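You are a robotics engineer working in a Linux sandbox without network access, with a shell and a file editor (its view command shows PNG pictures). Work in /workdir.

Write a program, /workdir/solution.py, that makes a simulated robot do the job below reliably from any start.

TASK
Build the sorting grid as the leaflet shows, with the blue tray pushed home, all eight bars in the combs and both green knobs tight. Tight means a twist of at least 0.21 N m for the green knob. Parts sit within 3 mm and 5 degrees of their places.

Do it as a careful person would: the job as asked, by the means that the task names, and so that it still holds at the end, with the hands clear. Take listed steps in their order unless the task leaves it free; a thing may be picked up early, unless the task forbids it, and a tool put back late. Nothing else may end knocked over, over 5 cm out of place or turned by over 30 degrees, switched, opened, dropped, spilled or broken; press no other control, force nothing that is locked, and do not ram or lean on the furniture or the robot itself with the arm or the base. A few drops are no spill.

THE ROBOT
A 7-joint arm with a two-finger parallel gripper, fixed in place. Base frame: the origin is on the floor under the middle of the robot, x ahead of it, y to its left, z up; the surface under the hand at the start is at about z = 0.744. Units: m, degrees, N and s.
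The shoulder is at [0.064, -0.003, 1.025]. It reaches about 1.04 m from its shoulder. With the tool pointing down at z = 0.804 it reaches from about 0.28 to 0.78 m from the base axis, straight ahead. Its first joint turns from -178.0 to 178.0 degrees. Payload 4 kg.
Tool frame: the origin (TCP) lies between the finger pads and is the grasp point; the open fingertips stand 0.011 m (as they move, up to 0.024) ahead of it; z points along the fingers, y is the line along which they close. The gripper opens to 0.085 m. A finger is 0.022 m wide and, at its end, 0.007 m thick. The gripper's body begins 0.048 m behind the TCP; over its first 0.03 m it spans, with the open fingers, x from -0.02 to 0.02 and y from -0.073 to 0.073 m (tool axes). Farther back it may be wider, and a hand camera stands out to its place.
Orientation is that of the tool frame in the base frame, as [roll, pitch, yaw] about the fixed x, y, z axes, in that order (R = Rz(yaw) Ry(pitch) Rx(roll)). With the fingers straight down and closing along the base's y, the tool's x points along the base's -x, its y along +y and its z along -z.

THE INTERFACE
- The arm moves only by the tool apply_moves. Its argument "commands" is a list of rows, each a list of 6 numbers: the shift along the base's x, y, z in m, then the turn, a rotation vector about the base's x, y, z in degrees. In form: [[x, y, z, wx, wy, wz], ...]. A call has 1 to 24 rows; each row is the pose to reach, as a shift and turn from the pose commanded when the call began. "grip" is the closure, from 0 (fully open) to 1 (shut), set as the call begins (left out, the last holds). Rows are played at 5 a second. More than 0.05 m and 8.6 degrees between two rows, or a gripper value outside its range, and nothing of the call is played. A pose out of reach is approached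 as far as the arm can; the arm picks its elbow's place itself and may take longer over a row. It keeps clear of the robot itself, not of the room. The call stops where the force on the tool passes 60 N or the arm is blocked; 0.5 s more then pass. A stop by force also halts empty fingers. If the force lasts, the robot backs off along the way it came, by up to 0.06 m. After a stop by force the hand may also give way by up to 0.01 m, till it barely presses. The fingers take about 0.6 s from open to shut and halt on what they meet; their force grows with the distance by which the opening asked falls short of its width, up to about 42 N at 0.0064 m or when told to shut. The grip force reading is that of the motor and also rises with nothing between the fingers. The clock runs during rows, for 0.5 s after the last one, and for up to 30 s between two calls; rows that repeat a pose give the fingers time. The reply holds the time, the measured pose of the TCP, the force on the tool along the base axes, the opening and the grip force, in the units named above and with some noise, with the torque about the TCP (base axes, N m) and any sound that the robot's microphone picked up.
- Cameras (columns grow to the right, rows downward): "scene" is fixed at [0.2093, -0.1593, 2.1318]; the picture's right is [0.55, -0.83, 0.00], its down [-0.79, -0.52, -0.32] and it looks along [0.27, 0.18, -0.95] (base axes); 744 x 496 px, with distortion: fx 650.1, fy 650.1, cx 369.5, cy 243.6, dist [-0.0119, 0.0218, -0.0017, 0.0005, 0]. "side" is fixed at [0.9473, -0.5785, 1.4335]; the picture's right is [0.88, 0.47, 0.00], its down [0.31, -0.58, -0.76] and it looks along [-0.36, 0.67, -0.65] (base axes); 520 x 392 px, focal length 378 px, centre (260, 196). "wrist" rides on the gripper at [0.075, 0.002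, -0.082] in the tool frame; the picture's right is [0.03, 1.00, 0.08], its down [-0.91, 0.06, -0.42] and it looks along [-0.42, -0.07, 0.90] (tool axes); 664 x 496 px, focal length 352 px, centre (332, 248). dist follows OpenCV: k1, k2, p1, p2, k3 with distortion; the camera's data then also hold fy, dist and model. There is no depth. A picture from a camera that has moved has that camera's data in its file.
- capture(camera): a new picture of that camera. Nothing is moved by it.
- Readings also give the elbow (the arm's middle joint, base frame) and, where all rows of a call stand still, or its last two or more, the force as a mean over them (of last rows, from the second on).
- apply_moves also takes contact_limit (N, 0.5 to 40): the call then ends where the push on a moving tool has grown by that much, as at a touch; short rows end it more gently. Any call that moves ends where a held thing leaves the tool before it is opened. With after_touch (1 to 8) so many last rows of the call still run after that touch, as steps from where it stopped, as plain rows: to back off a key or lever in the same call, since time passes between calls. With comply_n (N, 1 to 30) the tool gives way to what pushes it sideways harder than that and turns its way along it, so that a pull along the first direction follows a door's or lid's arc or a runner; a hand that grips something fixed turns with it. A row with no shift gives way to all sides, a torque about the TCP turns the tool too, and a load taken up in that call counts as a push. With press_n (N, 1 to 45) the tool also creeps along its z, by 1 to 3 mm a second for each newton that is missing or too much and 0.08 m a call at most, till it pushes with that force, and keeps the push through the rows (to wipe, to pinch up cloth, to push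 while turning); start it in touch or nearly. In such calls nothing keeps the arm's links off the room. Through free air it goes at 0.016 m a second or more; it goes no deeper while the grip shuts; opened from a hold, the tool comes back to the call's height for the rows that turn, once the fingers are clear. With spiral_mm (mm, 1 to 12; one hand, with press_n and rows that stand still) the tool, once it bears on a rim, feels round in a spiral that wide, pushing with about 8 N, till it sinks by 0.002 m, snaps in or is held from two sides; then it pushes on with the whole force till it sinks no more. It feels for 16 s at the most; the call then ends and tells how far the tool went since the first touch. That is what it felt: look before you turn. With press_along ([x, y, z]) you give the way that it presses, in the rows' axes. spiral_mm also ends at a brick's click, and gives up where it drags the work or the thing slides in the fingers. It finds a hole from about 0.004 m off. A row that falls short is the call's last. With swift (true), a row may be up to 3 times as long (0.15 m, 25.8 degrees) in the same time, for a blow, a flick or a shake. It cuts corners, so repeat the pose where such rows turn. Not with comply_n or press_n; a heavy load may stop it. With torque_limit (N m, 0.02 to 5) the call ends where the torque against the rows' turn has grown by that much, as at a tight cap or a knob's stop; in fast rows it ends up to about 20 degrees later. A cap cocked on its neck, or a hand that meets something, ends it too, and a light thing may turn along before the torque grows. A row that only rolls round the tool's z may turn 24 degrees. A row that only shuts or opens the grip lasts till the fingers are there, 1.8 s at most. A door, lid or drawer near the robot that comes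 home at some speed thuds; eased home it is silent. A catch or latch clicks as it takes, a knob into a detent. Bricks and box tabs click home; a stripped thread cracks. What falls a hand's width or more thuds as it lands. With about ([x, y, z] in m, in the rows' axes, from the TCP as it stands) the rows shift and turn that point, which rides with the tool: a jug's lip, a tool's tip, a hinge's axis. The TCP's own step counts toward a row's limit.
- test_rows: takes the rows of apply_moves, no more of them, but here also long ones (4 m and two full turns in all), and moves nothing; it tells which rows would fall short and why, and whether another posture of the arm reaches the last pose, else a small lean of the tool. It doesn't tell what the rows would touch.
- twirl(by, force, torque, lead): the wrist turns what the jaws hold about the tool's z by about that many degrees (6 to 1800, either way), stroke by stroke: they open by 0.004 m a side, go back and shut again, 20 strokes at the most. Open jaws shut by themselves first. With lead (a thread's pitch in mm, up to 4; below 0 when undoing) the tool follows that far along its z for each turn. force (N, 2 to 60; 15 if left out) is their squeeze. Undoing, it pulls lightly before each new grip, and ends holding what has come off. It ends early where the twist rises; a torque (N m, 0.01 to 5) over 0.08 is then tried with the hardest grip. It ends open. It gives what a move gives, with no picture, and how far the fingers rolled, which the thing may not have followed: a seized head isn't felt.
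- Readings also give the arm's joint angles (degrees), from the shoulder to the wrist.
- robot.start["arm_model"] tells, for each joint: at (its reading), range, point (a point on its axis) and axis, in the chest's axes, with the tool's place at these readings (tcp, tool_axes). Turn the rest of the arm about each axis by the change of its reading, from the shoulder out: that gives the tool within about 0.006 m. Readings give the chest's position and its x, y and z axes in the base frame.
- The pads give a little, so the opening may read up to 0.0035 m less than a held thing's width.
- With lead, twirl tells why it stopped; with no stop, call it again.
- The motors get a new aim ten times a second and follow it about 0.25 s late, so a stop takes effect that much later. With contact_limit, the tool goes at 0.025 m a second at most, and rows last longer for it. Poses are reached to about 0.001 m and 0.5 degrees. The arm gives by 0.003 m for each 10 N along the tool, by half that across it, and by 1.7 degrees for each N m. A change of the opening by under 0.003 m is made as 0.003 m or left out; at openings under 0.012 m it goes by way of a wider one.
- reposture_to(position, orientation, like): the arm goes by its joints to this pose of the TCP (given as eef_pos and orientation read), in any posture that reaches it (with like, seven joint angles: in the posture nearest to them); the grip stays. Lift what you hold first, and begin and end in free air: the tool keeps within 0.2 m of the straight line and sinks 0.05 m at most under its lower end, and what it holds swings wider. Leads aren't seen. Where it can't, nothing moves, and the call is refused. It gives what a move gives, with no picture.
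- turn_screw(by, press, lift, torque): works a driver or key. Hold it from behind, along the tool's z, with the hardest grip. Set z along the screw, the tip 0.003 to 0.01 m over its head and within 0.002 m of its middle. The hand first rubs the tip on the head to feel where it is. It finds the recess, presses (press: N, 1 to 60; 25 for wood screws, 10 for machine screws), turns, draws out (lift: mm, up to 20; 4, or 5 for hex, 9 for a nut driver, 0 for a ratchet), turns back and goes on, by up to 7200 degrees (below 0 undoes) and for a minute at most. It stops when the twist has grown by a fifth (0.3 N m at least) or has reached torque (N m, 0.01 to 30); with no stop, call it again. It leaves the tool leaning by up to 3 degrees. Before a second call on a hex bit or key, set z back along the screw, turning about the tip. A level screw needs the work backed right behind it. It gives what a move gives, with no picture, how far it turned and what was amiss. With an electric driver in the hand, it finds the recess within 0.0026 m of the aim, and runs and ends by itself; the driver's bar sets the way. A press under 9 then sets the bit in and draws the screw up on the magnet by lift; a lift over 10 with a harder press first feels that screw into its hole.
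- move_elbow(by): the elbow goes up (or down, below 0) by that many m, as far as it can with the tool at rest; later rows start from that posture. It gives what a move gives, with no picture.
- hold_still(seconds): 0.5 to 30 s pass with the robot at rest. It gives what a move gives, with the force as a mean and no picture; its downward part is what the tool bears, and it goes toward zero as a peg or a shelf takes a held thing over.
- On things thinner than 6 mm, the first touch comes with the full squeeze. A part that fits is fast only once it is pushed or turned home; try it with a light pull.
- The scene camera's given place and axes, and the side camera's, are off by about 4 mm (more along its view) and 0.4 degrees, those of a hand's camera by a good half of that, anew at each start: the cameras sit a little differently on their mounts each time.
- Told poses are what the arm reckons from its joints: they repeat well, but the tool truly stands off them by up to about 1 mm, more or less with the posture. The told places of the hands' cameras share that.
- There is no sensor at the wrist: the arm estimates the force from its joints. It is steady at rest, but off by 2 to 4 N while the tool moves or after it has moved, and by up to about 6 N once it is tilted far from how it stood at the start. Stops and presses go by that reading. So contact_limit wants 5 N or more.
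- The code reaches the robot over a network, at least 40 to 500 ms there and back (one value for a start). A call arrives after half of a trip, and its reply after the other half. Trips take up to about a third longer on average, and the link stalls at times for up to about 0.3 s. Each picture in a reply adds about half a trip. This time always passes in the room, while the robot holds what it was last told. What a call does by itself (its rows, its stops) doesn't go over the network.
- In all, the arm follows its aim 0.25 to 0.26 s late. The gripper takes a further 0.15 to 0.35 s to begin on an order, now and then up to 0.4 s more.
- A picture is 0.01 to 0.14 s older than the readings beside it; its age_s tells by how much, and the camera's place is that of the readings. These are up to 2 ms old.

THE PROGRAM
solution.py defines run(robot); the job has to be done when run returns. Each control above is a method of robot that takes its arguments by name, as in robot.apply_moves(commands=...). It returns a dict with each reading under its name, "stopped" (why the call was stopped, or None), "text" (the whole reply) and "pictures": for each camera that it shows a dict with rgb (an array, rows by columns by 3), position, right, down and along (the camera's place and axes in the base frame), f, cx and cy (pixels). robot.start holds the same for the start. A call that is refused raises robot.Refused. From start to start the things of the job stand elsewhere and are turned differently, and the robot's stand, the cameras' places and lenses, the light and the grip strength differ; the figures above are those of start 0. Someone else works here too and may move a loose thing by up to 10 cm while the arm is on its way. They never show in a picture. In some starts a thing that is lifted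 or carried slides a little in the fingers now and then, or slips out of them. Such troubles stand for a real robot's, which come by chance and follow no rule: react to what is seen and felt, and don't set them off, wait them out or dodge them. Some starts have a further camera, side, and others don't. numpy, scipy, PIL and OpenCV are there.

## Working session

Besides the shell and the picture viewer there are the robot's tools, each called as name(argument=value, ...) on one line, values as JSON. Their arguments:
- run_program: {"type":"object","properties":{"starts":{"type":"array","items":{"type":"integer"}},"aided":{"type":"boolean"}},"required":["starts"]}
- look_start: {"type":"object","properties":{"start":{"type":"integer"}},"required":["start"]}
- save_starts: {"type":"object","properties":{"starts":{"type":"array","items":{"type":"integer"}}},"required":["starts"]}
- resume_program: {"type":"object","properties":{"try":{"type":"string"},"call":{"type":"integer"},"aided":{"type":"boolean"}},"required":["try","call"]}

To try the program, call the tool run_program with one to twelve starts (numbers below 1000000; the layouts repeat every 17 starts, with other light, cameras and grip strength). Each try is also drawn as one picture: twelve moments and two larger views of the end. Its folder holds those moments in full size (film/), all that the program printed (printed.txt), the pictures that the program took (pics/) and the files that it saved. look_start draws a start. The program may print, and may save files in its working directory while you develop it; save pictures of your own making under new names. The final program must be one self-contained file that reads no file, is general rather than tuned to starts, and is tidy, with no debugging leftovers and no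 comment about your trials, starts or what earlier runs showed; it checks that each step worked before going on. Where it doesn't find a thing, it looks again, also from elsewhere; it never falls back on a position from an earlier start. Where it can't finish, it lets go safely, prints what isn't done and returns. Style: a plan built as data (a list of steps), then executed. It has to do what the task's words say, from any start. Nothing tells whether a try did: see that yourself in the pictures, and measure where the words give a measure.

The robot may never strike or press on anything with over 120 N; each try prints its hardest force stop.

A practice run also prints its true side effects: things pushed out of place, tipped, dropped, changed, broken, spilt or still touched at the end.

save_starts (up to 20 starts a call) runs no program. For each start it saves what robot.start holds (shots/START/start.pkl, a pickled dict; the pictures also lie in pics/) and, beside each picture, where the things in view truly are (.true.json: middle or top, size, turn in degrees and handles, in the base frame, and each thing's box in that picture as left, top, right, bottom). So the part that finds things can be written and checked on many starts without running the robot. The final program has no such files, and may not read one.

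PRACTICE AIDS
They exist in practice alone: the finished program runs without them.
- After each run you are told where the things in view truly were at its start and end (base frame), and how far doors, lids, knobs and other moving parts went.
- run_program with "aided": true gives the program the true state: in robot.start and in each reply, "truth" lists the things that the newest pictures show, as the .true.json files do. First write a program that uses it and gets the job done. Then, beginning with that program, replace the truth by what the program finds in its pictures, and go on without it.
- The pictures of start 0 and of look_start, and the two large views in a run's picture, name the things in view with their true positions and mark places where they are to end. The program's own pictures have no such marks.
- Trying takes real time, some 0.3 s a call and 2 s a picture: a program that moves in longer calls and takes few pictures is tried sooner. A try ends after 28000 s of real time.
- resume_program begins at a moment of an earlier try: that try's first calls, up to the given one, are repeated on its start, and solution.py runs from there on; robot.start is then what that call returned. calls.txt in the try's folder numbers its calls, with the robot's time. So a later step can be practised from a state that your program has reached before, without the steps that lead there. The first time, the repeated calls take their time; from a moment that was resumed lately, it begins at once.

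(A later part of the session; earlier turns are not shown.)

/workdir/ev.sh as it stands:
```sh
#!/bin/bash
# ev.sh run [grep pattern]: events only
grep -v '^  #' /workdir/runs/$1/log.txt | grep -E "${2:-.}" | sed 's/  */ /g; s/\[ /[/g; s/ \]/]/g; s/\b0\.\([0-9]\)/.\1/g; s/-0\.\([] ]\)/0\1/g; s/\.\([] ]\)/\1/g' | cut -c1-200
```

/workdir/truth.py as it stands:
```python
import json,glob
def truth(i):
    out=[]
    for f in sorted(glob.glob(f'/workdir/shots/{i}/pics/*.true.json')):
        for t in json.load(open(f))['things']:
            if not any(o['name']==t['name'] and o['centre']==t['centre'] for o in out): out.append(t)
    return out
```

```bash
cd /workdir && cat dev/lab.py && cat dev/trace.py && cat rep.py
```

```text
import sys,pickle,glob,time,copy; sys.path.insert(0,'/workdir')
from truth import truth
for _f in sorted(glob.glob('/workdir/src/*.py')): exec(compile(open(_f).read(),_f,'exec'))
np.set_printoptions(precision=2,suppress=True,linewidth=200)
_s=open('/workdir/dev/devtools.py').read(); exec(_s[_s.index('def as_things'):])
def records(run):
    f=open(f'/workdir/runs/{run}/shots.pk','rb'); out=[]
    while True:
        try: out.append(pickle.load(f))
        except Exception: return out
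def decode(p): return {**p,'rgb':cv2.imdecode(p['rgb'],1)[:,:,::-1].copy()}
def toolpose(r): return Pose(r['eef_pos'],Rotation.from_euler('xyz',r['orientation'],degrees=True).as_matrix())
def views(run,only=None):
    M={'wrist':Mount(.0025,.25),'scene':Mount(.004,.4),'side':Mount(.004,.4)}; V={}
    for n,cam,o,r in records(run):
        if cam=='start' or (only and n not in only): continue
        p=decode(o['pictures'][cam]); V[n]=View(p,M[cam],toolpose(r),r['grip_width']) if cam=='wrist' else View(p,M[cam]); V[n].cam=cam; V[n].truth=o.get('truth')
    return V,M
def img(v,gam=.7): return np.ascontiguousarray((255*(v.rgb[:,:,::-1]/255).clip(0,1)**gam).astype(np.uint8))
def draw(view,things,others=(),k=2,crop=None,gam=.7):
    im=cv2.resize(img(view,gam),None,fx=k,fy=k,interpolation=cv2.INTER_CUBIC)
    for t in things:
        tr=Trace(t,view,others,3)
        if not len(tr.edges): continue
        P=tr.points(); S=tr.edges[:,3:6]*t.size@t.pose.R.T*.5
        for a,b in zip(view.project(P-S),view.project(P+S)):
            cv2.line(im,tuple((((a+.5)*k-.5)*16).astype(int)),tuple((((b+.5)*k-.5)*16).astype(int)),(0,0,255),1,cv2.LINE_AA,4)
    if crop: x,y,w,h=[int(c*k) for c in crop]; im=im[y:y+h,x:x+w]
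    return im
def tile(a,n):
    a=list(a); h=max(x.shape[0] for x in a); w=max(x.shape[1] for x in a); a=[np.pad(x,((0,h-x.shape[0]),(0,w-x.shape[1]),(0,0))) for x in a]
    a=a+[a[0]*0]*(-len(a)%n); return np.vstack([np.hstack(a[i:i+n]) for i in range(0,len(a),n)])
def label(im,t): return cv2.putText(im,str(t),(4,20),0,.6,(0,255,255),2)

def survey(i):
    run='005_start%d'%(i or 17) if i<9 else '006_start%d'%i
    S=pickle.load(open(f'/workdir/runs/{run}/shots.pkl','rb')); s0=pickle.load(open(f'/workdir/shots/{i or 17}/start.pkl','rb')); M=Mount(.0025,.25)
    v0=View(s0['pictures']['wrist'],M,toolpose(s0),s0['grip_width']); ct=v0.told.inverse()@v0.tool
    return [View(o['pictures'][c],M,View(o['pictures'][c],M).told@ct,.009) for n,c,o in S if c=='wrist'],v0

def dataset(i):
    """i<17: old survey, else new"""
    if i<17:
        V,v0=survey(i); return V,v0,as_things(truth(i or 17))
    V,M=views(sorted(glob.glob('/workdir/runs/*_start%d'%i))[0].split('/')[-1]); V=list(V.values())[1:]
    v0=copy.copy(V[0]); v0.rgb=np.mean([v.rgb for v in V],0); v0.sway=np.zeros(6)
    return V,v0,as_things(truth(i%17))

def states(run): return pickle.load(open(f'/workdir/runs/{run}/states.pk','rb'))
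def restore(run,n):
    "bench as at the last step begun before call n, and the views"
    S=[s for s in states(run) if s['n']<=n][-1]; _t=open('/workdir/dev/trace.py').read(); exec(_t[_t.index('def load_state'):_t.index('STATES=')],globals())
    job=Job.__new__(Job); job.bench=Bench(); job.mount=Mount(.0025,.25); load_state(job,S); job.held=None; job.failed=[]
    class R: start=records(run)[0][2]
    job.arm=Arm(R); return job
def jviews(run,job,ns):
    V,M=views(run,ns)
    for v in V.values():
        v.mount=job.mount; v.update()
        if v.tool: v.tool=v.told@job.eye.inverse(); v.covers[0].pose=v.tool
    return [V[n] for n in ns if n in V]
def vtruth(v,s): t=v.truth; return as_things(t['things'] if isinstance(t,dict) else t,s)
def strip_view(v,t,L=.095,W=.018,k=3.5,gam=.7):
    "the picture resampled along a bar"
    x=np.arange(-L,L,MM/k); y=np.arange(-W,W,MM/k); P=t.pose.p+x[:,None]*t.pose.x; n=unit(np.cross(t.pose.x,t.pose.p-v.pose.p))
    im=v.sample(v.project(P[None]+y[:,None,None]*n)); im=np.ascontiguousarray((255*(im[:,:,::-1]/255).clip(0,1)**gam).astype(np.uint8))
    for xx in (-73,-40,0,40,73):
        for yy in(-6,6): cv2.circle(im,(int((xx*t.size+L/MM)*k),int((yy*t.size+W/MM)*k)),1,(0,0,255),-1)
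    return im
import re,os
def after(run,pattern,count=2):
    "for each line matching: the next captures"
    L=open(f'/workdir/runs/{run}/log.txt').read()
    return [(m.group(0),[int(x) for x in re.findall(r'# (\d+) capture',L[m.end():m.end()+9000])][:count]) for m in re.finditer(pattern,L)]
def terr(t,v):
    tr=min([x for x in v.truth if x['name'].endswith(t.kind)],key=lambda x:norm(np.array(x['centre'])-t.middle()),default=None)
    return (((np.array(tr['centre'])-t.middle())@t.pose.R*1e3).round(1),tr['tilt']) if tr else (np.full(3,99.),0)
def crop_at(v,things,p,others=(),half=(130,90),k=2,gam=.5):
    c=v.project(p); return draw(v,things,others,k,(np.clip(c[0]-half[0],0,664-2*half[0]),np.clip(c[1]-half[1],0,496-2*half[1]),2*half[0],2*half[1]),gam)

# ======================= tracing (development only)
import traceback, builtins
def print(*a): log('PRINT',*a)
CUR={}
def _T():
    t=getattr(CUR['spy'],'truth',None)
    if not t: return []
    t=t['things'] if isinstance(t,dict) else t
    return list(zip(as_things(t,CUR['job'].bench.size),t))
def err(t):
    "truth minus estimate, in the thing's axes, of the bounding middle"
    c=[(u,r) for u,r in _T() if u.kind==t.kind]
    if not c: return ''
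    u,r=min(c,key=lambda c:norm(np.array(c[1]['centre'])-t.middle()))
    return 'err%s'%((np.array(r['centre'])-t.middle())@t.pose.R*1e3).round(1)+(' tilt%s'%r['tilt'] if r['tilt'] else '')
def desc(t): return '%s(%.0f,%.0f,%.1f|%.0f)t%.1f'%(t.kind,*(t.pose.p[:2]*1e3),(t.pose.p[2]-CUR['job'].bench.table)*1e3,bearing(t.pose.x),t.trust)
def hook(cls,name,after,before=None):
    f=getattr(cls,name)
    def g(s,*a,**k):
        b=before(s,*a,**k) if before else None; t0=time.process_time(); r=f(s,*a,**k); CUR['cpu']=time.process_time()-t0
        try: after(s,r,b,*a,**k)
        except Exception: log('HOOK',traceback.format_exc())
        return r
    setattr(cls,name,g)
hook(Bench,'search',lambda s,r,b,*a,**k:[log('+found',desc(t),err(t) if len(a[0])<5 else '') for t in s.things if t not in b and s.outline is not None],lambda s,*a,**k:list(s.things))
hook(Bench,'measure',lambda s,r,b,t,v,least=0,f=None:(least!=-1 or not r or norm(b.p-t.pose.p)>.003) and least!=0 and log('measure',desc(t),'ok' if r else 'GONE',tw(b,t.pose).round(1),err(t)),lambda s,t,*a:t.pose)
hook(Bench,'calibrate',lambda s,r,b,v:log('calib size %.4f table %.4f match %.2f'%(s.size,s.table,s.frame.match),v[0].mount.twist*[1e3,1e3,1e3,57,57,57],err(s.frame),len(s.things)))
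hook(Bench,'map_leaflets',lambda s,r,b,v:log('leaflets',*[(f.shape.boxes[0,0].round(2).tolist(),'%.2f'%f.pose.z[2],str(s.frame.pose.local(f.pose.p))) for f in s.fixtures[1:]]))
hook(Scout,'survey',lambda s,r,b:log('survey',' '.join('%s%.1f'%(t.kind[0],t.trust) for t in s.bench.things[1:]),'MISSING' if len(s.bench.things)<18 else ''))
def _g(s,g,b,t,*a):
    if g is None: log('grasp NONE',desc(t),'cpu%.1f'%CUR['cpu']); return
    log('grasp',t.kind,'cost %.1f open %.0f'%(g.cost,g.opening*1e3),'tips',(g.hold.local(tip_ahead(g.width)*Z)*1e3).round(),'pitch %.0f roll %.0f'%(np.degrees(np.arcsin(g.hold.z[0])),np.degrees(np.arcsin(g.tool.y@t.pose.z))),'INDIRECT' if s.onward_cost(t,g.hold,g.width,a[0])>9 else '','SWIVEL %.0f'%np.degrees(np.arcsin(g.tool.y@t.pose.x)) if g.swivel else '','r %.2f cpu%.1f'%(norm(level(t.pose.p-s.arm.shoulder)),CUR['cpu']))
hook(Planner,'grasp',_g)
hook(Handler,'gauge',lambda s,r,b,v:log('gauge',s.held.kind,tw(b,s.hold).round(1),'m%.2f'%s.held.match,err(s.held)),lambda s,v:s.hold)
hook(Handler,'seize',lambda s,r,b,*a:r or log('pick FAILED'))
hook(Handler,'let_go',lambda s,r,b,*a:0,lambda s,*a:log('let go',s.held.kind,(s.bench.frame.pose.local((s.arm.pose@s.hold).p)/MM/s.bench.size).round(1)))
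hook(Handler,'set_aside',lambda s,r,b,*a:log('SET ASIDE'))
hook(Job,'sight',lambda s,r,b:log('sight frame',tw(b,s.bench.frame.pose)[[0,1,2,5]].round(1),'m%.2f'%s.bench.frame.match,err(s.bench.frame)),lambda s:s.bench.frame.pose)
hook(Scout,'look_at_frame',lambda s,r,b,*a:log('frame',tw(b,s.bench.frame.pose)[[0,1,2,5]].round(1),'m%.2f'%s.bench.frame.match,err(s.bench.frame)),lambda s,*a:s.bench.frame.pose)
hook(Planner,'shove',lambda s,r,b,t:log('SHOVE',desc(t),r and r[1]*1e3,'cpu%.1f'%CUR['cpu']))
hook(Handler,'push',lambda s,r,b,p,d,l:log('push',(d*1e3).round(1),'gone',(r*1e3).round(1)))
hook(Job,'review',lambda s,r,b,t,p:log('review',t.kind,'ok' if r else 'NOT',tw(s.seat(t.kind,p),t.pose).round(1)))
hook(Job,'gauge_tray',lambda s,r,b,t,v:log('gauge_tray',r or 'NOT',(s.bench.frame.pose.local(t.pose.p)/MM/t.size).round(1),'%.1f'%trust(t,v,s.bench.things,s.bench.white),err(t)))
hook(Job,'build_in',lambda s,r,b,t,p:log('BUILT',t.kind,p))
hook(Job,'find_mouth',lambda s,r,b:(not r or b.gap(s.hold)[1]>.1) and log('MOUTH',r,tw(b,s.hold)[3:]),lambda s:s.hold)
_carry=carry_out
def save_state(job):
    keep={k:v for k,v in job.__dict__.items() if k not in('robot','arm','frame_views')}
    def enc(o):
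        if isinstance(o,Thing): return ('T',id(o),o.kind,o.pose.p.tolist(),o.pose.R.tolist(),float(o.size),float(o.trust),(o.shape.boxes/MM).reshape(-1,6).tolist() if o.kind=='leaflet' else None)
    b=job.bench
    return dict(n=CUR['spy'].n,mount=job.mount.twist.tolist(),eye=(job.eye.p.tolist(),job.eye.R.tolist()),table=float(b.table),size=float(b.size),white=b.white.tolist(),things=[enc(t) for t in b.things],fixtures=[enc(t) for t in b.fixtures],built={k:id(t) for k,t in job.built.items()},outline=b.outline.tolist(),wood=(b.wood[:,:2]*1e3).round().astype(np.int16).tobytes())
def load_state(job,S):
    job.held_shape=None
    b=job.bench; job.mount.twist[:]=S['mount']; job.eye=Pose(*S['eye']); job.pictures_taken=30; b.table,b.size,b.white=S['table'],S['size'],np.array(S['white'],np.float32); ids={}
    def dec(e):
        t=ids[e[1]]=Thing(e[2],Pose(e[3],e[4]),e[5],Shape(bulk=e[7]) if e[7] else None); t.trust=e[6]; return t
    b.things=[dec(e) for e in S['things']]; b.fixtures=[dec(e) for e in S['fixtures']]; b.frame=b.of_kind('frame')[0]
    job.built={k:ids[i] for k,i in S['built'].items()}; b.frame.riders=list(job.built.values()); b.outline=np.array(S['outline'],np.float32)
    w=np.frombuffer(S['wood'],np.int16).reshape(-1,2)*MM; b.wood=np.c_[w,np.full(len(w),b.table+BOARD_TOP)]
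STATES=[]; RESUME=None; STOP=None
def carry_out(job,step):
    global RESUME
    CUR['job']=job
    if RESUME:
        if step.name!=RESUME['step']: return True
        load_state(job,RESUME); RESUME=None; job.frame_views=(job.bench.frame.pose,[job.picture()])
    if STOP and STOP in step.name: raise SystemExit
    log('=====',step.name,'#%d t%.0f/%.0f'%(CUR['spy'].n,CUR['spy'].last['clock'],time.time()-CUR['spy'].t))
    if job.frame_views: STATES.append({**save_state(job),'step':step.name}); pickle.dump(STATES,open('states.pk','wb'))
    return _carry(job,step)
_run=run
def run(robot):
    CUR['spy']=Spy(robot)
    try: _run(CUR['spy'])
    except SystemExit: pass
    except Exception: log('CRASH',traceback.format_exc())
def rep(f,*pairs):
    import glob
    f=glob.glob('/workdir/src/'+f+'*')[0] if f[0].isdigit() else '/workdir/'+f
    s=open(f).read()
    for a,b in zip(pairs[::2],pairs[1::2]):
        if isinstance(a,tuple):
            i=s.index(a[0]); j=s.index(a[1],i+1) if a[1] else len(s); s=s[:i]+b+s[j:]
        else:
            assert s.count(a)==1,(s.count(a),a); s=s.replace(a,b)
    open(f,'w').write(s)
```

```bash
cd /workdir && ./ev.sh 020_start14 | cut -c1-130 | head -70
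```

```text
===== find the parts #1 t0/1
calib size 1.0506 table .7418 match .80 [-1.6 3.11 -3.59 .15 -.22 .02] err[-1.1 -.1 -1.3] 6
leaflets ([-.23, .22], '.50', '[.01 .17 0]')
survey t5.3 s5.8 s5.5 c4.7 c5.0 k6.3 k6.3 b4.5 b4.4 b4.2 b4.2 b4.2 b3.9 b3.6 b2.8 r1.7 r0.9 
===== put the tray into the frame #59 t126/123
measure tray(344,-94,.4|-1)t5.2 ok [0 -.1 .8 -.4 -.1 0] err[-.8 1 -.9]
grasp tray cost 2.5 open 30 tips [0 -99 13] pitch -14 roll -0 r .30 cpu0.1
gauge tray [0 0 0 0 0 0] m0.69 err[-.4 1.3 -.5]
gauge tray [0 0 0 0 0 0] m0.69 err[-.9 .7 -.4]
sight frame [0 0 0 0] m0.80 err[-1.1 -.1 -1.3]
gauge tray [.2 .6 2.6 2.2 0 -.1] m0.52 err[-.9 .2 -2]
sight frame [0 0 0 0] m0.80 err[-1.1 -.1 -1.3]
gauge tray [0 0 0 0 0 0] m0.52 err[-1.1 1 -2.6] tilt2
sight frame [0 0 0 0] m0.80 err[-1.1 -.1 -1.3]
MOUTH False [0 0 0]
let go tray [-.2 -168 .5]
PRINT Trouble: the tray did not go into the frame
frame [.2 -.2 -.1 0] m0.75 err[-1.3 .1 -1.3]
measure tray(341,-97,-.2|-85)t5.1 ok [.2 -.2 -.8 -.7 -.3 .1] err[-.4 1 -.2]
grasp tray cost 2.3 open 30 tips [0 -99 13] pitch -14 roll 0 r .30 cpu0.0
gauge tray [0 0 0 0 0 0] m0.52 err[-.2 0 -.3]
gauge tray [0 0 0 0 0 0] m0.52 err[-.7 0 -.5]
sight frame [0 0 0 0] m0.75 err[-1.3 .1 -1.3]
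PRINT Trouble: the tray met something on its way
let go tray [19.6 -171.2 .4]
SET ASIDE
frame [-.5 .4 .2 0] m0.71 err[-.8 -.3 -1.5]
measure tray(339,-118,.3|-175)t5.0 ok [.2 -.2 0 -.4 0 -.1] err[.1 -.2 -.9]
grasp tray cost 2.4 open 30 tips [0 -99 13] pitch -14 roll -0 r .30 cpu0.1
gauge tray [0 0 0 0 0 0] m0.52 err[.4 -.1 -.3]
gauge tray [0 0 0 0 0 0] m0.52 err[-.7 .3 .2] tilt1
sight frame [0 0 0 0] m0.71 err[-.8 -.3 -1.5]
gauge tray [0 0 0 0 0 0] m0.52 err[-.5 0 -.1] tilt1
sight frame [0 0 0 0] m0.71 err[-.8 -.3 -1.5]
gauge tray [0 0 0 0 0 0] m0.52 err[-.5 -.6 .3] tilt1
sight frame [0 0 0 0] m0.71 err[-.8 -.3 -1.5]
let go tray [.3 -26.3 10]
frame [.5 -.4 -.3 0] m0.75 err[-1.3 .1 -1.2]
gauge_tray True [.1 -26.7 7.8] 4.9 err[-1.1 .1 .5]
review tray NOT [.2 -24.5 0 0 0 -.1]
===== have the frame within reach #178 t317/297
===== push the tray home #178 t317/297
push [34.4 3 0] gone [32.2 3 0]
frame [0 0 .1 0] m0.74 err[-1.3 .1 -1.3]
gauge_tray True [-.6 -2.8 7.8] 4.6 err[-1.2 .2 .4]
review tray ok [-.6 .6 0 0 0 0]
BUILT tray 0
===== put on the right comb #190 t341/315
measure comb(314,156,8.6|-89)t5.5 ok [0 .4 .4 .6 .1 0] err[-.8 -.8 -.3]
grasp comb cost .8 open 53 tips [0 8 2] pitch 0 roll 0 r .30 cpu0.0
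gauge comb [-.1 0 -.2 .6 .1 0] m0.73 err[-.5 -.4 -.1]
gauge comb [0 .1 .1 .4 -.1 0] m0.71 err[0 .9 -1]
sight frame [5 -.6 -.1 0] m0.67 err[-6.2 .7 -1.2]
gauge comb [0 0 0 .1 0 0] m0.71 err[-.2 .4 -.3]
sight frame [.3 .3 0 .5] m0.61 err[-6.6 .5 -1.2]
let go comb [90.7 -.3 83.4]
frame [-5.3 .2 0 -.4] m0.77 err[-1.2 .2 -1.2]
measure comb(523,-170,54.0|5)t-8.8 GONE [-1.6 2.3 3.7 2.4 5.2 .1] err[8.8 -48.2 -51.6]
+found comb(531,-217,.6|4)t3.4 err[.5 .9 -.5]
review comb NOT [-1.6 2.3 3.7 2.4 5.2 .1]
frame [0 0 .2 0] m0.73 err[-1.2 .3 -1.4]
measure comb(531,-217,.7|4)t4.4 ok [.2 -.2 .1 -.8 0 0] err[.3 1 -.5]
grasp NONE comb(531,-217,.7|4)t4.4 cpu8.0
measure comb(310,-427,8.6|88)t4.6 ok [.1 .4 0 -.7 0 0] err[.9 -.4 -.4]
grasp comb cost .9 open 53 tips [0 8 2] pitch 0 roll -0 r .49 cpu0.0
gauge comb [.5 -.1 .1 0 .1 -.1] m0.74 err[.1 -.5 -.1]
gauge comb [0 .1 0 .5 -.1 .2] m0.69 err[-.2 .1 -.9] tilt1
sight frame [0 .8 0 0] m0.58 err[-1.2 -.5 -1.4]
gauge comb [-.1 0 0 .2 -.1 0] m0.70 err[-.1 0 -1] tilt1
sight frame [-.2 .2 0 .1] m0.56 err[-1 -.7 -1.4]
```

```bash
cd /workdir && cat src/22_models.py | head -100
```

```text
PINS, PIN_ROW, PITCH = 50.05, 86.05, 17.0                   # mm, like all measures of the models
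FLOOR_TOP, BLOCK_TOP, RAIL_TOP, STUD_TOP = 7.8, 47.3, 65.2, 82.6
FRAME_WIDE, FRAME_DEEP, BLOCK_INSIDE, WALL_INSIDE = 96.75, 80.85, 60.45, 73.5
TRAY_WIDE, TRAY_DEEP, TRAY_TOP, HANDLE_END = 58.3, 75.65, 36.3, 103.5
BAR_END, BAR_RADIUS = 73.0, 6.0


def both(low, high):
    return (low, high), (-low, -high)


def frame_shape():
    """The opening is at -y. The side blocks, each with a stud between two pins, are at +x and -x."""
    w, d = FRAME_WIDE, FRAME_DEEP
    boxes = [(-w, w, -d, d, 2.2, FLOOR_TOP), (-w, w, -d, -WALL_INSIDE, BLOCK_TOP, RAIL_TOP),
             (-w, w, WALL_INSIDE, d, FLOOR_TOP, RAIL_TOP)]
    boxes += [(*x, -d, d, FLOOR_TOP, BLOCK_TOP) for x in both(BLOCK_INSIDE, w)]
    edges, bulk = [], []
    for x in (-PIN_ROW, PIN_ROW):
        for y, radius, top in ((-PINS, 2.25, 73.0), (0, 3.1, STUD_TOP), (PINS, 2.25, 73.0)):
            edges += [rod((x, y, BLOCK_TOP), (x, y, top), radius, 4), ring((x, y, top), radius, 8)]
            bulk.append((x - 1.5, x + 1.5, y - 1.5, y + 1.5, BLOCK_TOP, top))
    return Shape(boxes, edges, bulk)


def tray_shape():
    """The handle is at -y."""
    half = np.array([TRAY_WIDE, TRAY_DEEP])
    corners = np.array([(-1, -1), (1, -1), (1, 1), (-1, 1)])
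    edges = [rod((*c * (half - 2), 4), (*c * (half - 2), TRAY_TOP - 3), 2, 3) for c in corners]
    for a, b in zip(corners, np.roll(corners, 1, 0)):
        for inset, z, radius in ((1.25, TRAY_TOP - 1.25, 1.25), (1.25, 1.2, 1.25), (2.5, 2.25, 0)):
            ends = (*(0.96 * a + 0.04 * b) * (half - inset), z), (*(0.04 * a + 0.96 * b) * (half - inset), z)
            edges.append(rod(*ends, radius, 11) if radius else line(*ends, 8))
    w, d = half - 1
    bulk = [(-w + 0.5, w - 0.5, -d + 0.5, d - 0.5, 0.5, 1)]
    bulk += [(*x, -d, d, 1, TRAY_TOP - 1.25) for x in both(w - 0.5, w)]
    bulk += [(-w, w, *y, 1, TRAY_TOP - 1.25) for y in both(d - 0.5, d)]
    return Shape([(-7.35, 7.35, -HANDLE_END, 1 - TRAY_DEEP, 8, 30.85)], edges, bulk)


def holes(top):
    return [ring((x, 0, top), radius, 16) for x, radius in ((-PINS, 3.25), (0, 4.35), (PINS, 3.25))]


def comb_shape():
    """The holes lie on the x axis and the slots open towards +y."""
    teeth = [(k * PITCH - 1.6, k * PITCH + 1.6, 11, 26.1, 4.7, 16) for k in range(-4, 5)]
    roots = [line((x, 11, 4.7), (x, 26.1, 4.7), 1) for tooth in teeth for x in tooth[:2]][1:-1]
    return Shape([(-71.4, 71.4, -10.8, 11, 0, 17.2), (-71.4, 71.4, 11, 26.1, 0, 4.7)], holes(17.2) + roots, teeth, 6)


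def knob_shape():
    """A star of ten lobes on a hub. Two lobes face +y side by side."""
    star = [heading(angle) * (15.3 + 0.88 * heading(10 * angle)[0]) for angle in np.arange(4.5, 370, 9)]
    edges = [line(a + z * Z, b + z * Z, 1) for a, b in zip(star, star[1:]) for z in (9.7, 20.2)]
    bulk = [(-x, x, -y, y, 10, 20.5) for x, y in ((13.9, 4.4), (10.3, 10.3), (4.4, 13.9))]
    return Shape((), edges, bulk + [(-7, 7, -7, 7, 0, 10)])


def bar_shape(along):
    """The bar lies along x. Its ends are given for a camera that looks from +z."""
    edges = [along]
    for x, angle in itertools.product((-BAR_END, BAR_END), (50, 77, 103, 130, -65, -90, -115)):
        y, z, _ = heading(angle) * (BAR_RADIUS - 0.3)
        edges.append(line((x, y + z / 6, z - y / 6), (x, y - z / 6, z + y / 6), 1))
    return Shape((), edges, [(-BAR_END, BAR_END, -y, y, -z, z) for y, z in ((5.7, 2), (4.3, 4.3), (2, 5.4))])


def rack_shape():
    rails = both(41, 51)
    return Shape([(-78.5, 78.5, -59, 59, 0, 6)], [line((-78, y, 6), (78, y, 6), 9) for y in np.ravel(rails)],
                 [(-78.5, 78.5, *y, 6, 16) for y in rails]
                 + [(x + d - 1.5, x + d + 1.5, *y, 16, 24) for y in rails for x in (-63, -21, 21, 63) for d in (-9, 9)])


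SHAPES = {
    "frame": frame_shape(),
    "tray": tray_shape(),
    "comb": comb_shape(),
    "strip": Shape([(-71.55, 71.55, -11, 26, 0, 9.45)], holes(9.45)),
    "bar": bar_shape(line((-68, 0, 0), (68, 0, 0), 14, BAR_RADIUS)),
    "knob": knob_shape(),
    "rack": rack_shape(),
    "stand": Shape(bulk=[(-90, 160, -135, 230, 735, 740)]),
    "lane": Shape(bulk=[(-63, 63, -250, -FRAME_DEEP, 9.5, 60), (-28, 28, -280, -250, 12, 60)]),
    "doorstep": Shape(bulk=[(-12, 12, -113, -FRAME_DEEP, 11, 45), (-12, 12, -105, -FRAME_DEEP, 3, 11)]),
    "inside": Shape(bulk=[(-FRAME_WIDE, FRAME_WIDE, -WALL_INSIDE, WALL_INSIDE, BLOCK_TOP, 100),
                          (-BLOCK_INSIDE, BLOCK_INSIDE, -FRAME_DEEP, WALL_INSIDE, FLOOR_TOP, BLOCK_TOP)]),
}
HELD_BAR = bar_shape(rod((-71, 0, 0), (71, 0, 0), BAR_RADIUS, 24))     # only so near do its flanks show sharply


def tip_ahead(opening):
    """How far the fingertips stand ahead of the TCP."""
    return np.sqrt(0.0575 ** 2 - (opening / 2 - 0.0057) ** 2) - 0.0331


@functools.lru_cache(64)
def hand_shape(opening, whole=False):
```

```bash
cd /workdir && ./ev.sh 020_start14 | cut -c1-110 | sed -n '71,100p'; echo; ./ev.sh 020_start52 | cut -c1-120 | head -75
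```

```text
let go comb [86.5 -.1 48.8]
frame [.1 -.3 .4 -.2] m0.71 err[-1.1 -.4 -1.8]
measure comb(526,-170,51.4|5)t0.2 ok [.5 2.2 .5 7.6 -.3 -.1] err[0 -1.1 -2.1]
review comb NOT [.5 2.2 .5 7.6 -.3 -.1]
frame [-.1 0 0 .1] m0.68 err[-1.1 -.3 -1.8]
frame [.2 -.4 -.6 -.1] m0.78 err[-1.3 0 -1.2]
measure comb(526,-170,52.7|5)t0.6 ok [1.2 .3 1.8 .5 .2 0] err[-.7 -1.1 -3.4]
review comb NOT [1.6 2.2 2.3 8.1 -.1 -.1]
measure comb(526,-173,50.7|5)t2.3 ok [-.8 -3 -1.6 -8.2 .2 -.2] err[0 .7 -.5]
grasp comb cost .3 open 53 tips [0 8 2] pitch 0 roll 0 r .50 cpu0.0
gauge comb [.4 0 .8 .3 -.2 .2] m0.70 err[-.2 .2 -.6]
gauge comb [0 0 0 0 -.1 0] m0.70 err[.2 .5 -.7]
sight frame [.2 -.9 -.1 0] m0.68 err[-.5 .8 -1.2]
gauge comb [-.1 .1 -.3 .3 .3 0] m0.66 err[-.9 .4 0]
sight frame [-.3 .2 0 .4] m0.58 err[-.2 .6 -1.2]
let go comb [86 .5 49]
frame [.2 .4 0 -.4] m0.76 err[-.4 .2 -1.1]
measure comb(524,-170,52.2|5)t-.7 ok [-1.2 2.8 1.4 8.1 1.9 0] err[.6 -1.5 -2.9]
review comb NOT [-.7 3 2 8.1 1.9 .1]
frame [-.1 .3 .4 0] m0.76 err[-.3 -.1 -1.6]
frame [.1 -.3 -.3 0] m0.77 err[-.3 .2 -1.3]
measure comb(523,-170,55.1|5)t0.2 ok [-.4 .7 3.1 -.7 2.2 -.6] err[1 -2.1 -5.6]
review comb NOT [-1.3 3 4.7 7.4 4.1 -.3]
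measure comb(525,-172,50.8|5)t1.8 ok [1.6 -3.3 -3.8 -7.5 -4.1 .7] err[.1 .2 -.6]
measure comb(532,-218,3.8|3)t2.0 ok [.4 -.4 3.5 .5 -4 -.7] err[.1 1.6 -3.6]
grasp comb cost .3 open 53 tips [0 8 2] pitch 0 roll -0 r .50 cpu0.0
gauge comb [.2 0 .3 .7 .4 -.2] m0.71 err[0 .4 -1]
gauge comb [0 0 .1 0 -.3 -.1] m0.73 err[-.3 1 -.5]
sight frame [4.6 -.5 0 .1] m0.69 err[-5 .7 -1.2]
gauge comb [.1 0 0 .1 .3 .1] m0.66 err[-.3 .8 -.6]

===== find the parts #1 t0/1
calib size 1.0744 table .7456 match .86 [.41 2.62 -4.84 .09 .17 .03] err[0 .3 -1.2] 6
leaflets ([-.24, .21], '.50', '[-.09 .16 0]')
survey t6.3 s6.2 s5.8 c5.6 c5.3 k7.2 k6.7 b5.3 b5.1 b5.0 b4.9 b4.8 b4.7 b3.7 b3.5 r3.5 r2.9 
===== put the tray into the frame #54 t106/115
measure tray(412,198,.7|56)t5.5 ok [0 -.1 .5 0 -.4 0] err[-.4 .9 -.5]
grasp tray cost 1.0 open 31 tips [0 -99 11] pitch 0 roll 0 r .40 cpu0.0
pick FAILED
measure tray(427,196,9.2|56)t-4.8 GONE [6.2 -13.3 8.5 -.4 1.2 .1] err[-35.4 -27.8 -10]
+found tray(431,151,.8|56)t4.5 err[.2 .8 -.5]
measure tray(431,151,.6|56)t5.3 ok [-.1 -.5 -.2 -.4 0 .1] err[.3 1.2 -.4]
grasp tray cost 1.0 open 31 tips [0 -99 11] pitch 0 roll -0 r .40 cpu0.0
gauge tray [0 0 0 0 0 0] m0.72 err[.2 .5 .1]
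gauge tray [0 0 0 0 0 0] m0.72 err[-.8 .8 .2] tilt1
sight frame [0 0 0 0] m0.86 err[0 .3 -1.2]
gauge tray [0 0 0 0 0 0] m0.72 err[.2 .9 .5] tilt1
sight frame [0 0 0 0] m0.86 err[0 .3 -1.2]
gauge tray [0 0 0 0 0 0] m0.72 err[-.8 .5 .2]
sight frame [0 0 0 0] m0.86 err[0 .3 -1.2]
let go tray [.1 -26.2 9.6]
frame [.1 -.2 .2 0] m0.83 err[-.1 .4 -1.3]
gauge_tray True [.1 -25.7 7.8] 4.7 err[-.2 .3 .8]
review tray NOT [.1 -24 0 0 0 0]
===== have the frame within reach #98 t175/176
===== push the tray home #98 t175/176
STOPPED 104 stopped in row 1: the held thing left the tool; the commanded pose is now the measured one
push [22 25.9 0] gone [20.4 24.2 0]
frame [-.1 -.2 .1 0] m0.83 err[-.1 .6 -1.4]
gauge_tray True [-.9 -2.7 7.8] 4.9 err[-.6 .7 .7]
review tray ok [-1 .7 0 0 0 -.1]
BUILT tray 0
===== put on the right comb #111 t199/195
measure comb(234,280,9.4|-26)t5.5 ok [-.2 0 .9 -.4 -.1 0] err[-.4 -.5 -.2]
grasp comb cost .6 open 54 tips [0 8 2] pitch 0 roll 0 r .33 cpu0.0
gauge comb [-.1 0 -.7 .4 .1 0] m0.78 err[-.1 -.7 .1]
gauge comb [0 .1 -.1 .4 .2 0] m0.77 err[-.1 .1 .3]
sight frame [5 -.9 -.1 -.1] m0.69 err[-5 1.5 -1.3]
gauge comb [-.1 .1 -.1 .2 0 0] m0.76 err[.2 .6 .1]
sight frame [.2 .5 0 .5] m0.61 err[-5.2 1.1 -1.3]
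STOPPED 134 stopped in row 3: it sank and bears again, or is held from two sides; the commanded pose i
STOPPED 135 stopped in row 3: it sank and bears again, or is held from two sides; the commanded pose i
let go comb [81.6 .4 47.7]
frame [-5 .6 0 -.4] m0.79 err[-.2 .5 -1.2]
measure comb(609,289,54.3|49)t2.3 ok [.6 1.1 2.7 3.8 1.7 -.6] err[.5 -.7 -2.6]
review comb NOT [.6 1.1 2.7 3.8 1.7 -.6]
frame [-.1 -.1 -.1 0] m0.83 err[-.1 .6 -1.1]
frame [0 0 -.3 0] m0.83 err[-.1 .6 -.9]
measure comb(607,290,56.6|49)t1.7 ok [0 2.7 2.4 6.4 -.6 .2] err[.6 -2.9 -5.4]
review comb NOT [.8 3.5 5.4 10.2 1 -.6]
measure comb(610,288,52.6|50)t4.2 ok [.1 -4.8 -3.3 -10.6 -1.1 .4] err[.7 .4 -.4]
grasp comb cost .2 open 54 tips [0 8 2] pitch 0 roll 0 r .62 cpu0.0
gauge comb [0 .1 -.2 .6 .4 .2] m0.76 err[0 .2 .5]
gauge comb [0 0 0 .1 -.1 0] m0.77 err[-.2 .4 -.2] tilt1
sight frame [4.4 -.8 -.1 .2] m0.70 err[-4.5 1.4 -.8]
gauge comb [0 0 -.1 .2 .1 0] m0.74 err[.4 -.2 .4] tilt1
sight frame [.7 .2 0 -.3] m0.59 err[-5.1 1.2 -.8]
STOPPED 170 stopped in row 3: it sank and bears again, or is held from two sides; the commanded pose i
let go comb [81.9 .1 48.6]
frame [-4.9 .6 .5 .1] m0.80 err[-.3 .6 -1.3]
measure comb(608,288,54.3|50)t2.0 ok [-.8 1.7 2.4 6.4 .3 -.1] err[.8 -.9 -2.9]
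review comb NOT [-.7 1.7 2.6 6.4 .3 -.1]
frame [-.3 .1 -.2 0] m0.84 err[0 .5 -1.1]
frame [.1 0 -.1 0] m0.83 err[-.1 .6 -1]
measure comb(607,290,56.1|50)t1.8 ok [.6 2 1.6 3.9 -.4 0] err[.3 -2.5 -4.9]
review comb NOT [-.2 3.3 4.7 10.3 -.1 -.2]
measure comb(609,287,52.8|50)t4.3 ok [-.2 -4.6 -2.5 -10.7 .1 .2] err[.5 .7 -.6]
grasp comb cost .2 open 54 tips [0 8 2] pitch 0 roll -0 r .62 cpu0.0
gauge comb [0 .1 -.4 .6 .4 -.1] m0.76 err[.2 .8 .7]
gauge comb [-.1 0 0 .1 -.1 0] m0.76 err[.8 .4 .6]
sight frame [4.4 -.7 -.1 .2] m0.65 err[-4.5 1.3 -.9]
gauge comb [0 0 -.1 .1 .1 0] m0.74 err[.5 .2 .8]
sight frame [1.6 .7 0 -1] m0.50 err[-6.1 .4 -.9]
let go comb [90.7 1.6 83.4]
frame [-5.8 -.1 .1 .8] m0.82 err[-.2 .6 -1]
measure comb(604,291,62.5|49)t-8.6 GONE [-.8 6 11 21.6 4.9 -1.2] err[10.6 -58.2 -33.9] tilt90
```

```bash
cd /workdir && cat src/30_view.py
```

```text
# ---------------------------------------------------------------------------- pictures

class Thing:
    """A model at a pose; size is its scale against the model's measures. Riders are the parts built onto it."""

    def __init__(self, kind, pose, size=1.0, shape=None):
        self.kind, self.pose, self.size = kind, pose, size
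        self.shape = shape or SHAPES[kind]
        self.match = self.trust = 0.0
        self.riders = []

    def at(self, pose):
        return Thing(self.kind, pose, self.size, self.shape)

    def move(self, pose):
        for rider in self.riders:
            rider.pose = pose @ self.pose.inverse() @ rider.pose
        self.pose = pose

    def point(self, *mm):
        return self.pose @ (np.array(mm, float) * MM * self.size)

    def boxes(self):
        return self.shape.boxes * self.size

    def corners(self):
        return self.pose @ (self.shape.corners * self.size)

    def middle(self):
        return self.pose @ ((self.boxes()[..., 0].min(0) + self.boxes()[..., 1].max(0)) / 2)

    def radius(self):
        return norm(np.abs(self.shape.boxes).max(axis=(0, 2))) * self.size

    def skin(self):
        return self.pose @ (self.shape.skin * self.size)

    def gap(self, points, enough=0.01):
        """How far the nearest of the points is from the thing (below 0: inside it), up to enough."""
        boxes, points = self.boxes(), self.pose.local(points)
        points = points[((points > boxes[..., 0].min(0) - enough) & (points < boxes[..., 1].max(0) + enough)).all(1), None]
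        return np.maximum(boxes[..., 0] - points, points - boxes[..., 1]).max(2).min(initial=enough)

    def hides(self, points, eye, margin):
        """Which points lie behind the thing, grown by the margin, as seen from the eye."""
        start = self.pose.local(points)
        way = self.pose.local(eye) - start
        hidden = np.zeros(len(points), bool)
        near = norm(np.cross(start, unit(way))) < self.radius() + 2 * abs(margin)
        if near.any():
            start, way = start[near, None], way[near, None] + 1e-12
            boxes = self.boxes()
            a, b = (boxes[..., 0] - margin - start) / way, (boxes[..., 1] + margin - start) / way
            enter, leave = np.minimum(a, b).max(2), np.maximum(a, b).min(2)
            hidden[near] = ((enter < leave) & (leave > 0) & (enter < 1)).any(1)
        return hidden


class Mount:
    """How far a camera truly sits from where it is said to be, as a twist in its own axes."""

    def __init__(self, shift, degrees):
        self.twist = np.zeros(6)
        self.spread = np.r_[shift, shift, 2 * shift, np.radians([degrees] * 3)]


class View:
    """A picture with its camera. tool and hand tell where the gripper was when it was taken."""

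    def __init__(self, picture, mount, tool=None, opening=None):
        self.rgb = np.asarray(picture["rgb"], np.float32)
        frame = np.column_stack([picture["right"], picture["down"], picture["along"]])
        self.told = Pose(picture["position"], Rotation.from_matrix(frame).as_matrix())
        self.focal = np.array([picture["f"], picture.get("fy") or picture["f"]])
        self.centre = np.array([picture["cx"], picture["cy"]]) - 0.5
        self.distortion = picture.get("dist")
        self.mount, self.sway = mount, np.zeros(6)
        self.tool, self.opening = tool, opening
        self.covers = [] if tool is None else [Thing("hand", tool, shape=hand_shape(opening))]
        self.update()

    def update(self):
        self.pose = self.told.nudged(self.mount.twist + self.sway)

    def project(self, points):
        local = self.pose.local(points)
        flat = local[..., :2] / np.maximum(local[..., 2:], 1e-3)
        if self.distortion is not None:
            k1, k2, p1, p2, k3 = self.distortion[:5]
            x, y = flat[..., 0], flat[..., 1]
            r2 = np.minimum(x * x + y * y, 1.5)
            gain = 1 + r2 * (k1 + r2 * (k2 + r2 * k3))
            flat = np.stack([x * gain + 2 * p1 * x * y + p2 * (r2 + 2 * x * x),
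                             y * gain + 2 * p2 * x * y + p1 * (r2 + 2 * y * y)], -1)
        return flat * self.focal + self.centre

    def inside(self, pixels, border=3):
        return ((pixels > border) & (pixels < np.array(self.rgb.shape[1::-1]) - 1 - border)).all(-1)

    def sees(self, points, others=(), margin=1 * MM):
        seen = self.inside(self.project(points))
        for thing in (*self.covers, *others):
            if seen.any():
                seen[seen] = ~thing.hides(points[seen], self.pose.p, margin)
        return seen

    def sample(self, pixels, image=None):
        """The picture's values at these pixels, of any array shape."""
        image = self.rgb if image is None else image
        grid = np.clip(pixels, -9, 9999).astype(np.float32).reshape(len(pixels), -1, 2)
        values = cv2.remap(image, grid, None, cv2.INTER_LINEAR, borderMode=cv2.BORDER_REPLICATE)
        return values.reshape(pixels.shape[:-1] + image.shape[2:])


# ---------------------------------------------------------------------------- fitting models to pictures

class Trace:
    """The edges of one thing in one picture: for each sample, the steps in colour found across it."""

    PEAKS = 4

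    def __init__(self, thing, view, others, reach):
        self.thing, self.view, self.edges = thing, view, thing.shape.edges
        self.shiny, body = thing.shape is SHAPES["bar"], thing
        if thing.kind == "bar":
            facing = axes(X, thing.pose.local(view.pose.p) * [0, 1, 1])
            body = thing.at(thing.pose @ Pose(R=facing))
            self.edges = np.hstack([self.edges[:, :3] @ facing.T, self.edges[:, 3:6] @ facing.T, self.edges[:, 6:]])
        points = self.points()
        if thing.kind == "pads":
            seen = view.inside(view.project(points))
        else:
            seen = view.sees(points, [other for other in others if other is not thing], 0.0)
            outside = seen & ((self.edges[:, 6] == 0) | (thing.kind != "bar"))
            if thing.kind == "knob":
                towards = unit(level(self.edges[:, :3])) * unit((view.pose.p - points) @ thing.pose.R)
                seen &= (self.edges[:, 2] > 15 * MM) | (towards.sum(1) > 0.12)
            elif outside.any():
                seen[outside] = ~body.hides(points[outside], view.pose.p, -0.15 * MM)
        pixels = view.project(points)
        stretch = view.project(points + self.edges[:, 3:6] * thing.size @ thing.pose.R.T) - pixels
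        seen &= norm(stretch) > 0.25
        self.edges, points, pixels, stretch = self.edges[seen], points[seen], pixels[seen], stretch[seen]
        if len(self.edges):
            self.normal = unit(stretch)[:, ::-1] * [1, -1]
            self.where = points
            self.flank = norm(self.slopes()) * self.edges[:, 6] * thing.size * self.shiny
            self.find_steps(pixels, stretch, reach)

    def points(self):
        edges = self.edges * self.thing.size
        points = self.thing.pose @ edges[:, :3]
        if self.shiny:
            points += 0.45 * edges[:, 6:] * Z
        elif edges[:, 6].any():
            points += edges[:, 6:] * unit(np.cross(edges[:, 3:6] @ self.thing.pose.R.T, points - self.view.pose.p))
        return points

    def find_steps(self, pixels, stretch, reach):
        """A bar mirrors its surroundings, so the streak of light along its top stands in for its flanks."""
        across = np.arange(-reach - 1.5, reach + 1.6, 0.5)

        def profile(aside, order):
            grid = (pixels[:, None, None] + np.linspace(-1, 1, 7)[:, None] * stretch[:, None, None]
                    + (across + aside * self.flank[:, None])[..., None, None] * self.normal[:, None, None])
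            colours = self.view.sample(grid).mean(2)
            return colours, ndimage.gaussian_filter1d(colours, 1.2 if order else 2.5, axis=1, order=order, mode="nearest")

        colours, change = profile(0, 1)
        slope = 2 * norm(change)
        contrast = slope / np.sqrt(colours.mean(2) + 15)
        streak = self.flank > 0
        if streak.any():
            middle, *flanks = (np.log(profile(aside, 0)[1][streak].min(2) + 4) for aside in (0, -0.6, 0.6))
            slope[streak] = contrast[streak] = 5 * np.maximum(middle - np.maximum(*flanks), 0)
        left, middle, right = slope[:, :-2], slope[:, 1:-1], slope[:, 2:]
        contrast = contrast[:, 1:-1] * (middle > left) * (middle >= right)
        contrast *= middle / (ndimage.maximum_filter1d(middle, 11, axis=1) + 1e-6)
        where = across[1:-1] + 0.25 * (right - left) / np.maximum(2 * middle - left - right, 1e-6)
        best = np.argsort(-contrast, axis=1)[:, :self.PEAKS]
        contrast = np.take_along_axis(contrast, best, 1)
        self.strength = contrast ** 2 / (contrast ** 2 + 0.5)
        self.steps = np.take_along_axis(where, best, 1).clip(-99, 99) + (pixels * self.normal).sum(1)[:, None]

    def misses(self, blur):
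        """For each sample, how far off (pixels) the likeliest step lies and how far to trust that."""
        self.where = self.points()
        off = self.steps - (self.view.project(self.where) * self.normal).sum(1)[:, None]
        weight = self.strength * np.exp(-0.5 * (off / blur) ** 2)
        total = weight.sum(1) + 1e-9
        self.best = weight.max(1)
        return (weight * off).sum(1) / total, self.best * total / (total + 0.1)

    def slopes(self):
        """Pixels across the edge for each m that a sample moves, in the base frame."""
        local = self.view.pose.local(self.where)
        sideways = self.normal * self.view.focal / local[:, 2:]
        return np.column_stack([sideways, -(sideways * local[:, :2]).sum(1) / local[:, 2]]) @ self.view.pose.R.T


def shape_as_seen(thing, view):
    """The thing's shape, with those of its edges that this picture shows clearly put just where it shows them."""
    trace, shape = Trace(thing, view, (), 12), copy.copy(thing.shape)
    off = trace.steps - (view.project(trace.where) * trace.normal).sum(1)[:, None]
    weight = trace.strength * np.exp(-0.5 * (off / 7) ** 2)
    slopes = trace.slopes()
    points = trace.where + slopes * np.take_along_axis(off, weight.argmax(1)[:, None], 1) / norm(slopes)[:, None] ** 2
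    shape.edges = np.column_stack([thing.pose.local(points) / thing.size, trace.edges[:, 3:6], np.zeros(len(points))])[weight.max(1) > 0.2]
    return shape


def twist_slopes(pose, points, slopes):
    slopes = slopes @ pose.R
    return np.hstack([slopes, np.cross(pose.local(points), slopes)])


def spread(shift, degrees):
    """How far a pose may stray from its first guess: mm along, and degrees about, its own axes."""
    return np.r_[np.broadcast_to(shift, 3) * MM, np.radians(np.broadcast_to(degrees, 3))]


LOOSE = spread(20, 20)
STANDING = spread(20, (0.01, 0.01, 20))
SLIDING = spread((20, 20, 0.3), (0.01, 0.01, 20))
SWAY = spread(0.25, 0.04)


def fit(things, views, others=(), freedom=LOOSE, blurs=(4, 2.5, 1.5, 1), resize=False, calibrate=False,
        fixed=(), pivot=None):
    """Moves the things till their edges lie on those in the pictures, and sets each one's match (0 to 1).

    With calibrate, the cameras' mounts and the things' common size are found too; fixed then lists pairs
    of a thing that rides with the camera and its picture.
    """
    guesses = {thing: pivot or thing.pose for thing in things}
    pivots = dict(guesses)
    mounts = list({view.mount: None for view in views}) if calibrate else []
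    owners = [*things, *mounts, *(views if calibrate else ())]
    column = {owner: np.arange(6) + 6 * i for i, owner in enumerate(owners)}
    count = 6 * len(owners) + 1
    carriers = {part: thing for thing in things for part in (thing, *thing.riders) if part is thing or part.kind in ("comb", "strip")}
    pairs = [*itertools.product(carriers, views), *fixed]
    for blur in blurs:
        traces = [Trace(thing, view, others, np.ceil(2.5 * blur + 1)) for thing, view in pairs]
        traces = [trace for trace in traces if len(trace.edges)]
        for _ in range(4):
            matrix, pull = np.zeros((count, count)), np.zeros(count)
            matrix[-1, -1] = 1e2
            for owner, at in column.items():
                if isinstance(owner, Thing):
                    strayed, allowed = guesses[owner].twist_to(pivots[owner]), freedom
                elif isinstance(owner, Mount):
                    strayed, allowed = owner.twist, owner.spread
                else:
                    strayed, allowed = owner.sway, SWAY
                matrix[at, at] += allowed ** -2
                pull[at] -= strayed * allowed ** -2
            for trace in traces:
                thing, view = carriers.get(trace.thing), trace.view
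                miss, weight = trace.misses(blur)
                slopes = trace.slopes()
                blocks = []
                if thing in column:
                    blocks.append((column[thing], twist_slopes(pivots[thing], trace.where, slopes)))
                if calibrate:
                    camera = -twist_slopes(view.pose, trace.where, slopes)
                    blocks += [(column[owner], camera) for owner in (view.mount, view) if owner in column]
                if resize and thing in column:
                    blocks.append(([count - 1], ((trace.where - thing.pose.p) * slopes).sum(1)[:, None]))
                at, rows = np.concatenate([b[0] for b in blocks]), np.hstack([b[1] for b in blocks])
                weighted = rows.T * weight / (0.7 * blur) ** 2
                matrix[np.ix_(at, at)] += weighted @ rows
                pull[at] += weighted @ miss
            change = np.linalg.solve(matrix, pull)
            for owner, at in column.items():
                if isinstance(owner, Thing):
                    before, pivots[owner] = pivots[owner], pivots[owner].nudged(change[at])
                    owner.move(pivots[owner] @ before.inverse() @ owner.pose)
                    owner.size *= 1 + change[-1]
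                elif isinstance(owner, Mount):
                    owner.twist += change[at]
                else:
                    owner.sway += change[at]
            if calibrate:
                for _, view in pairs:
                    view.update()
    for thing in things:
        found = [trace.best for trace in traces if carriers.get(trace.thing) is thing]
        thing.match = float(np.concatenate(found).sum() / (sum(map(len, found)) + 5)) if found else 0.0
    return traces
```

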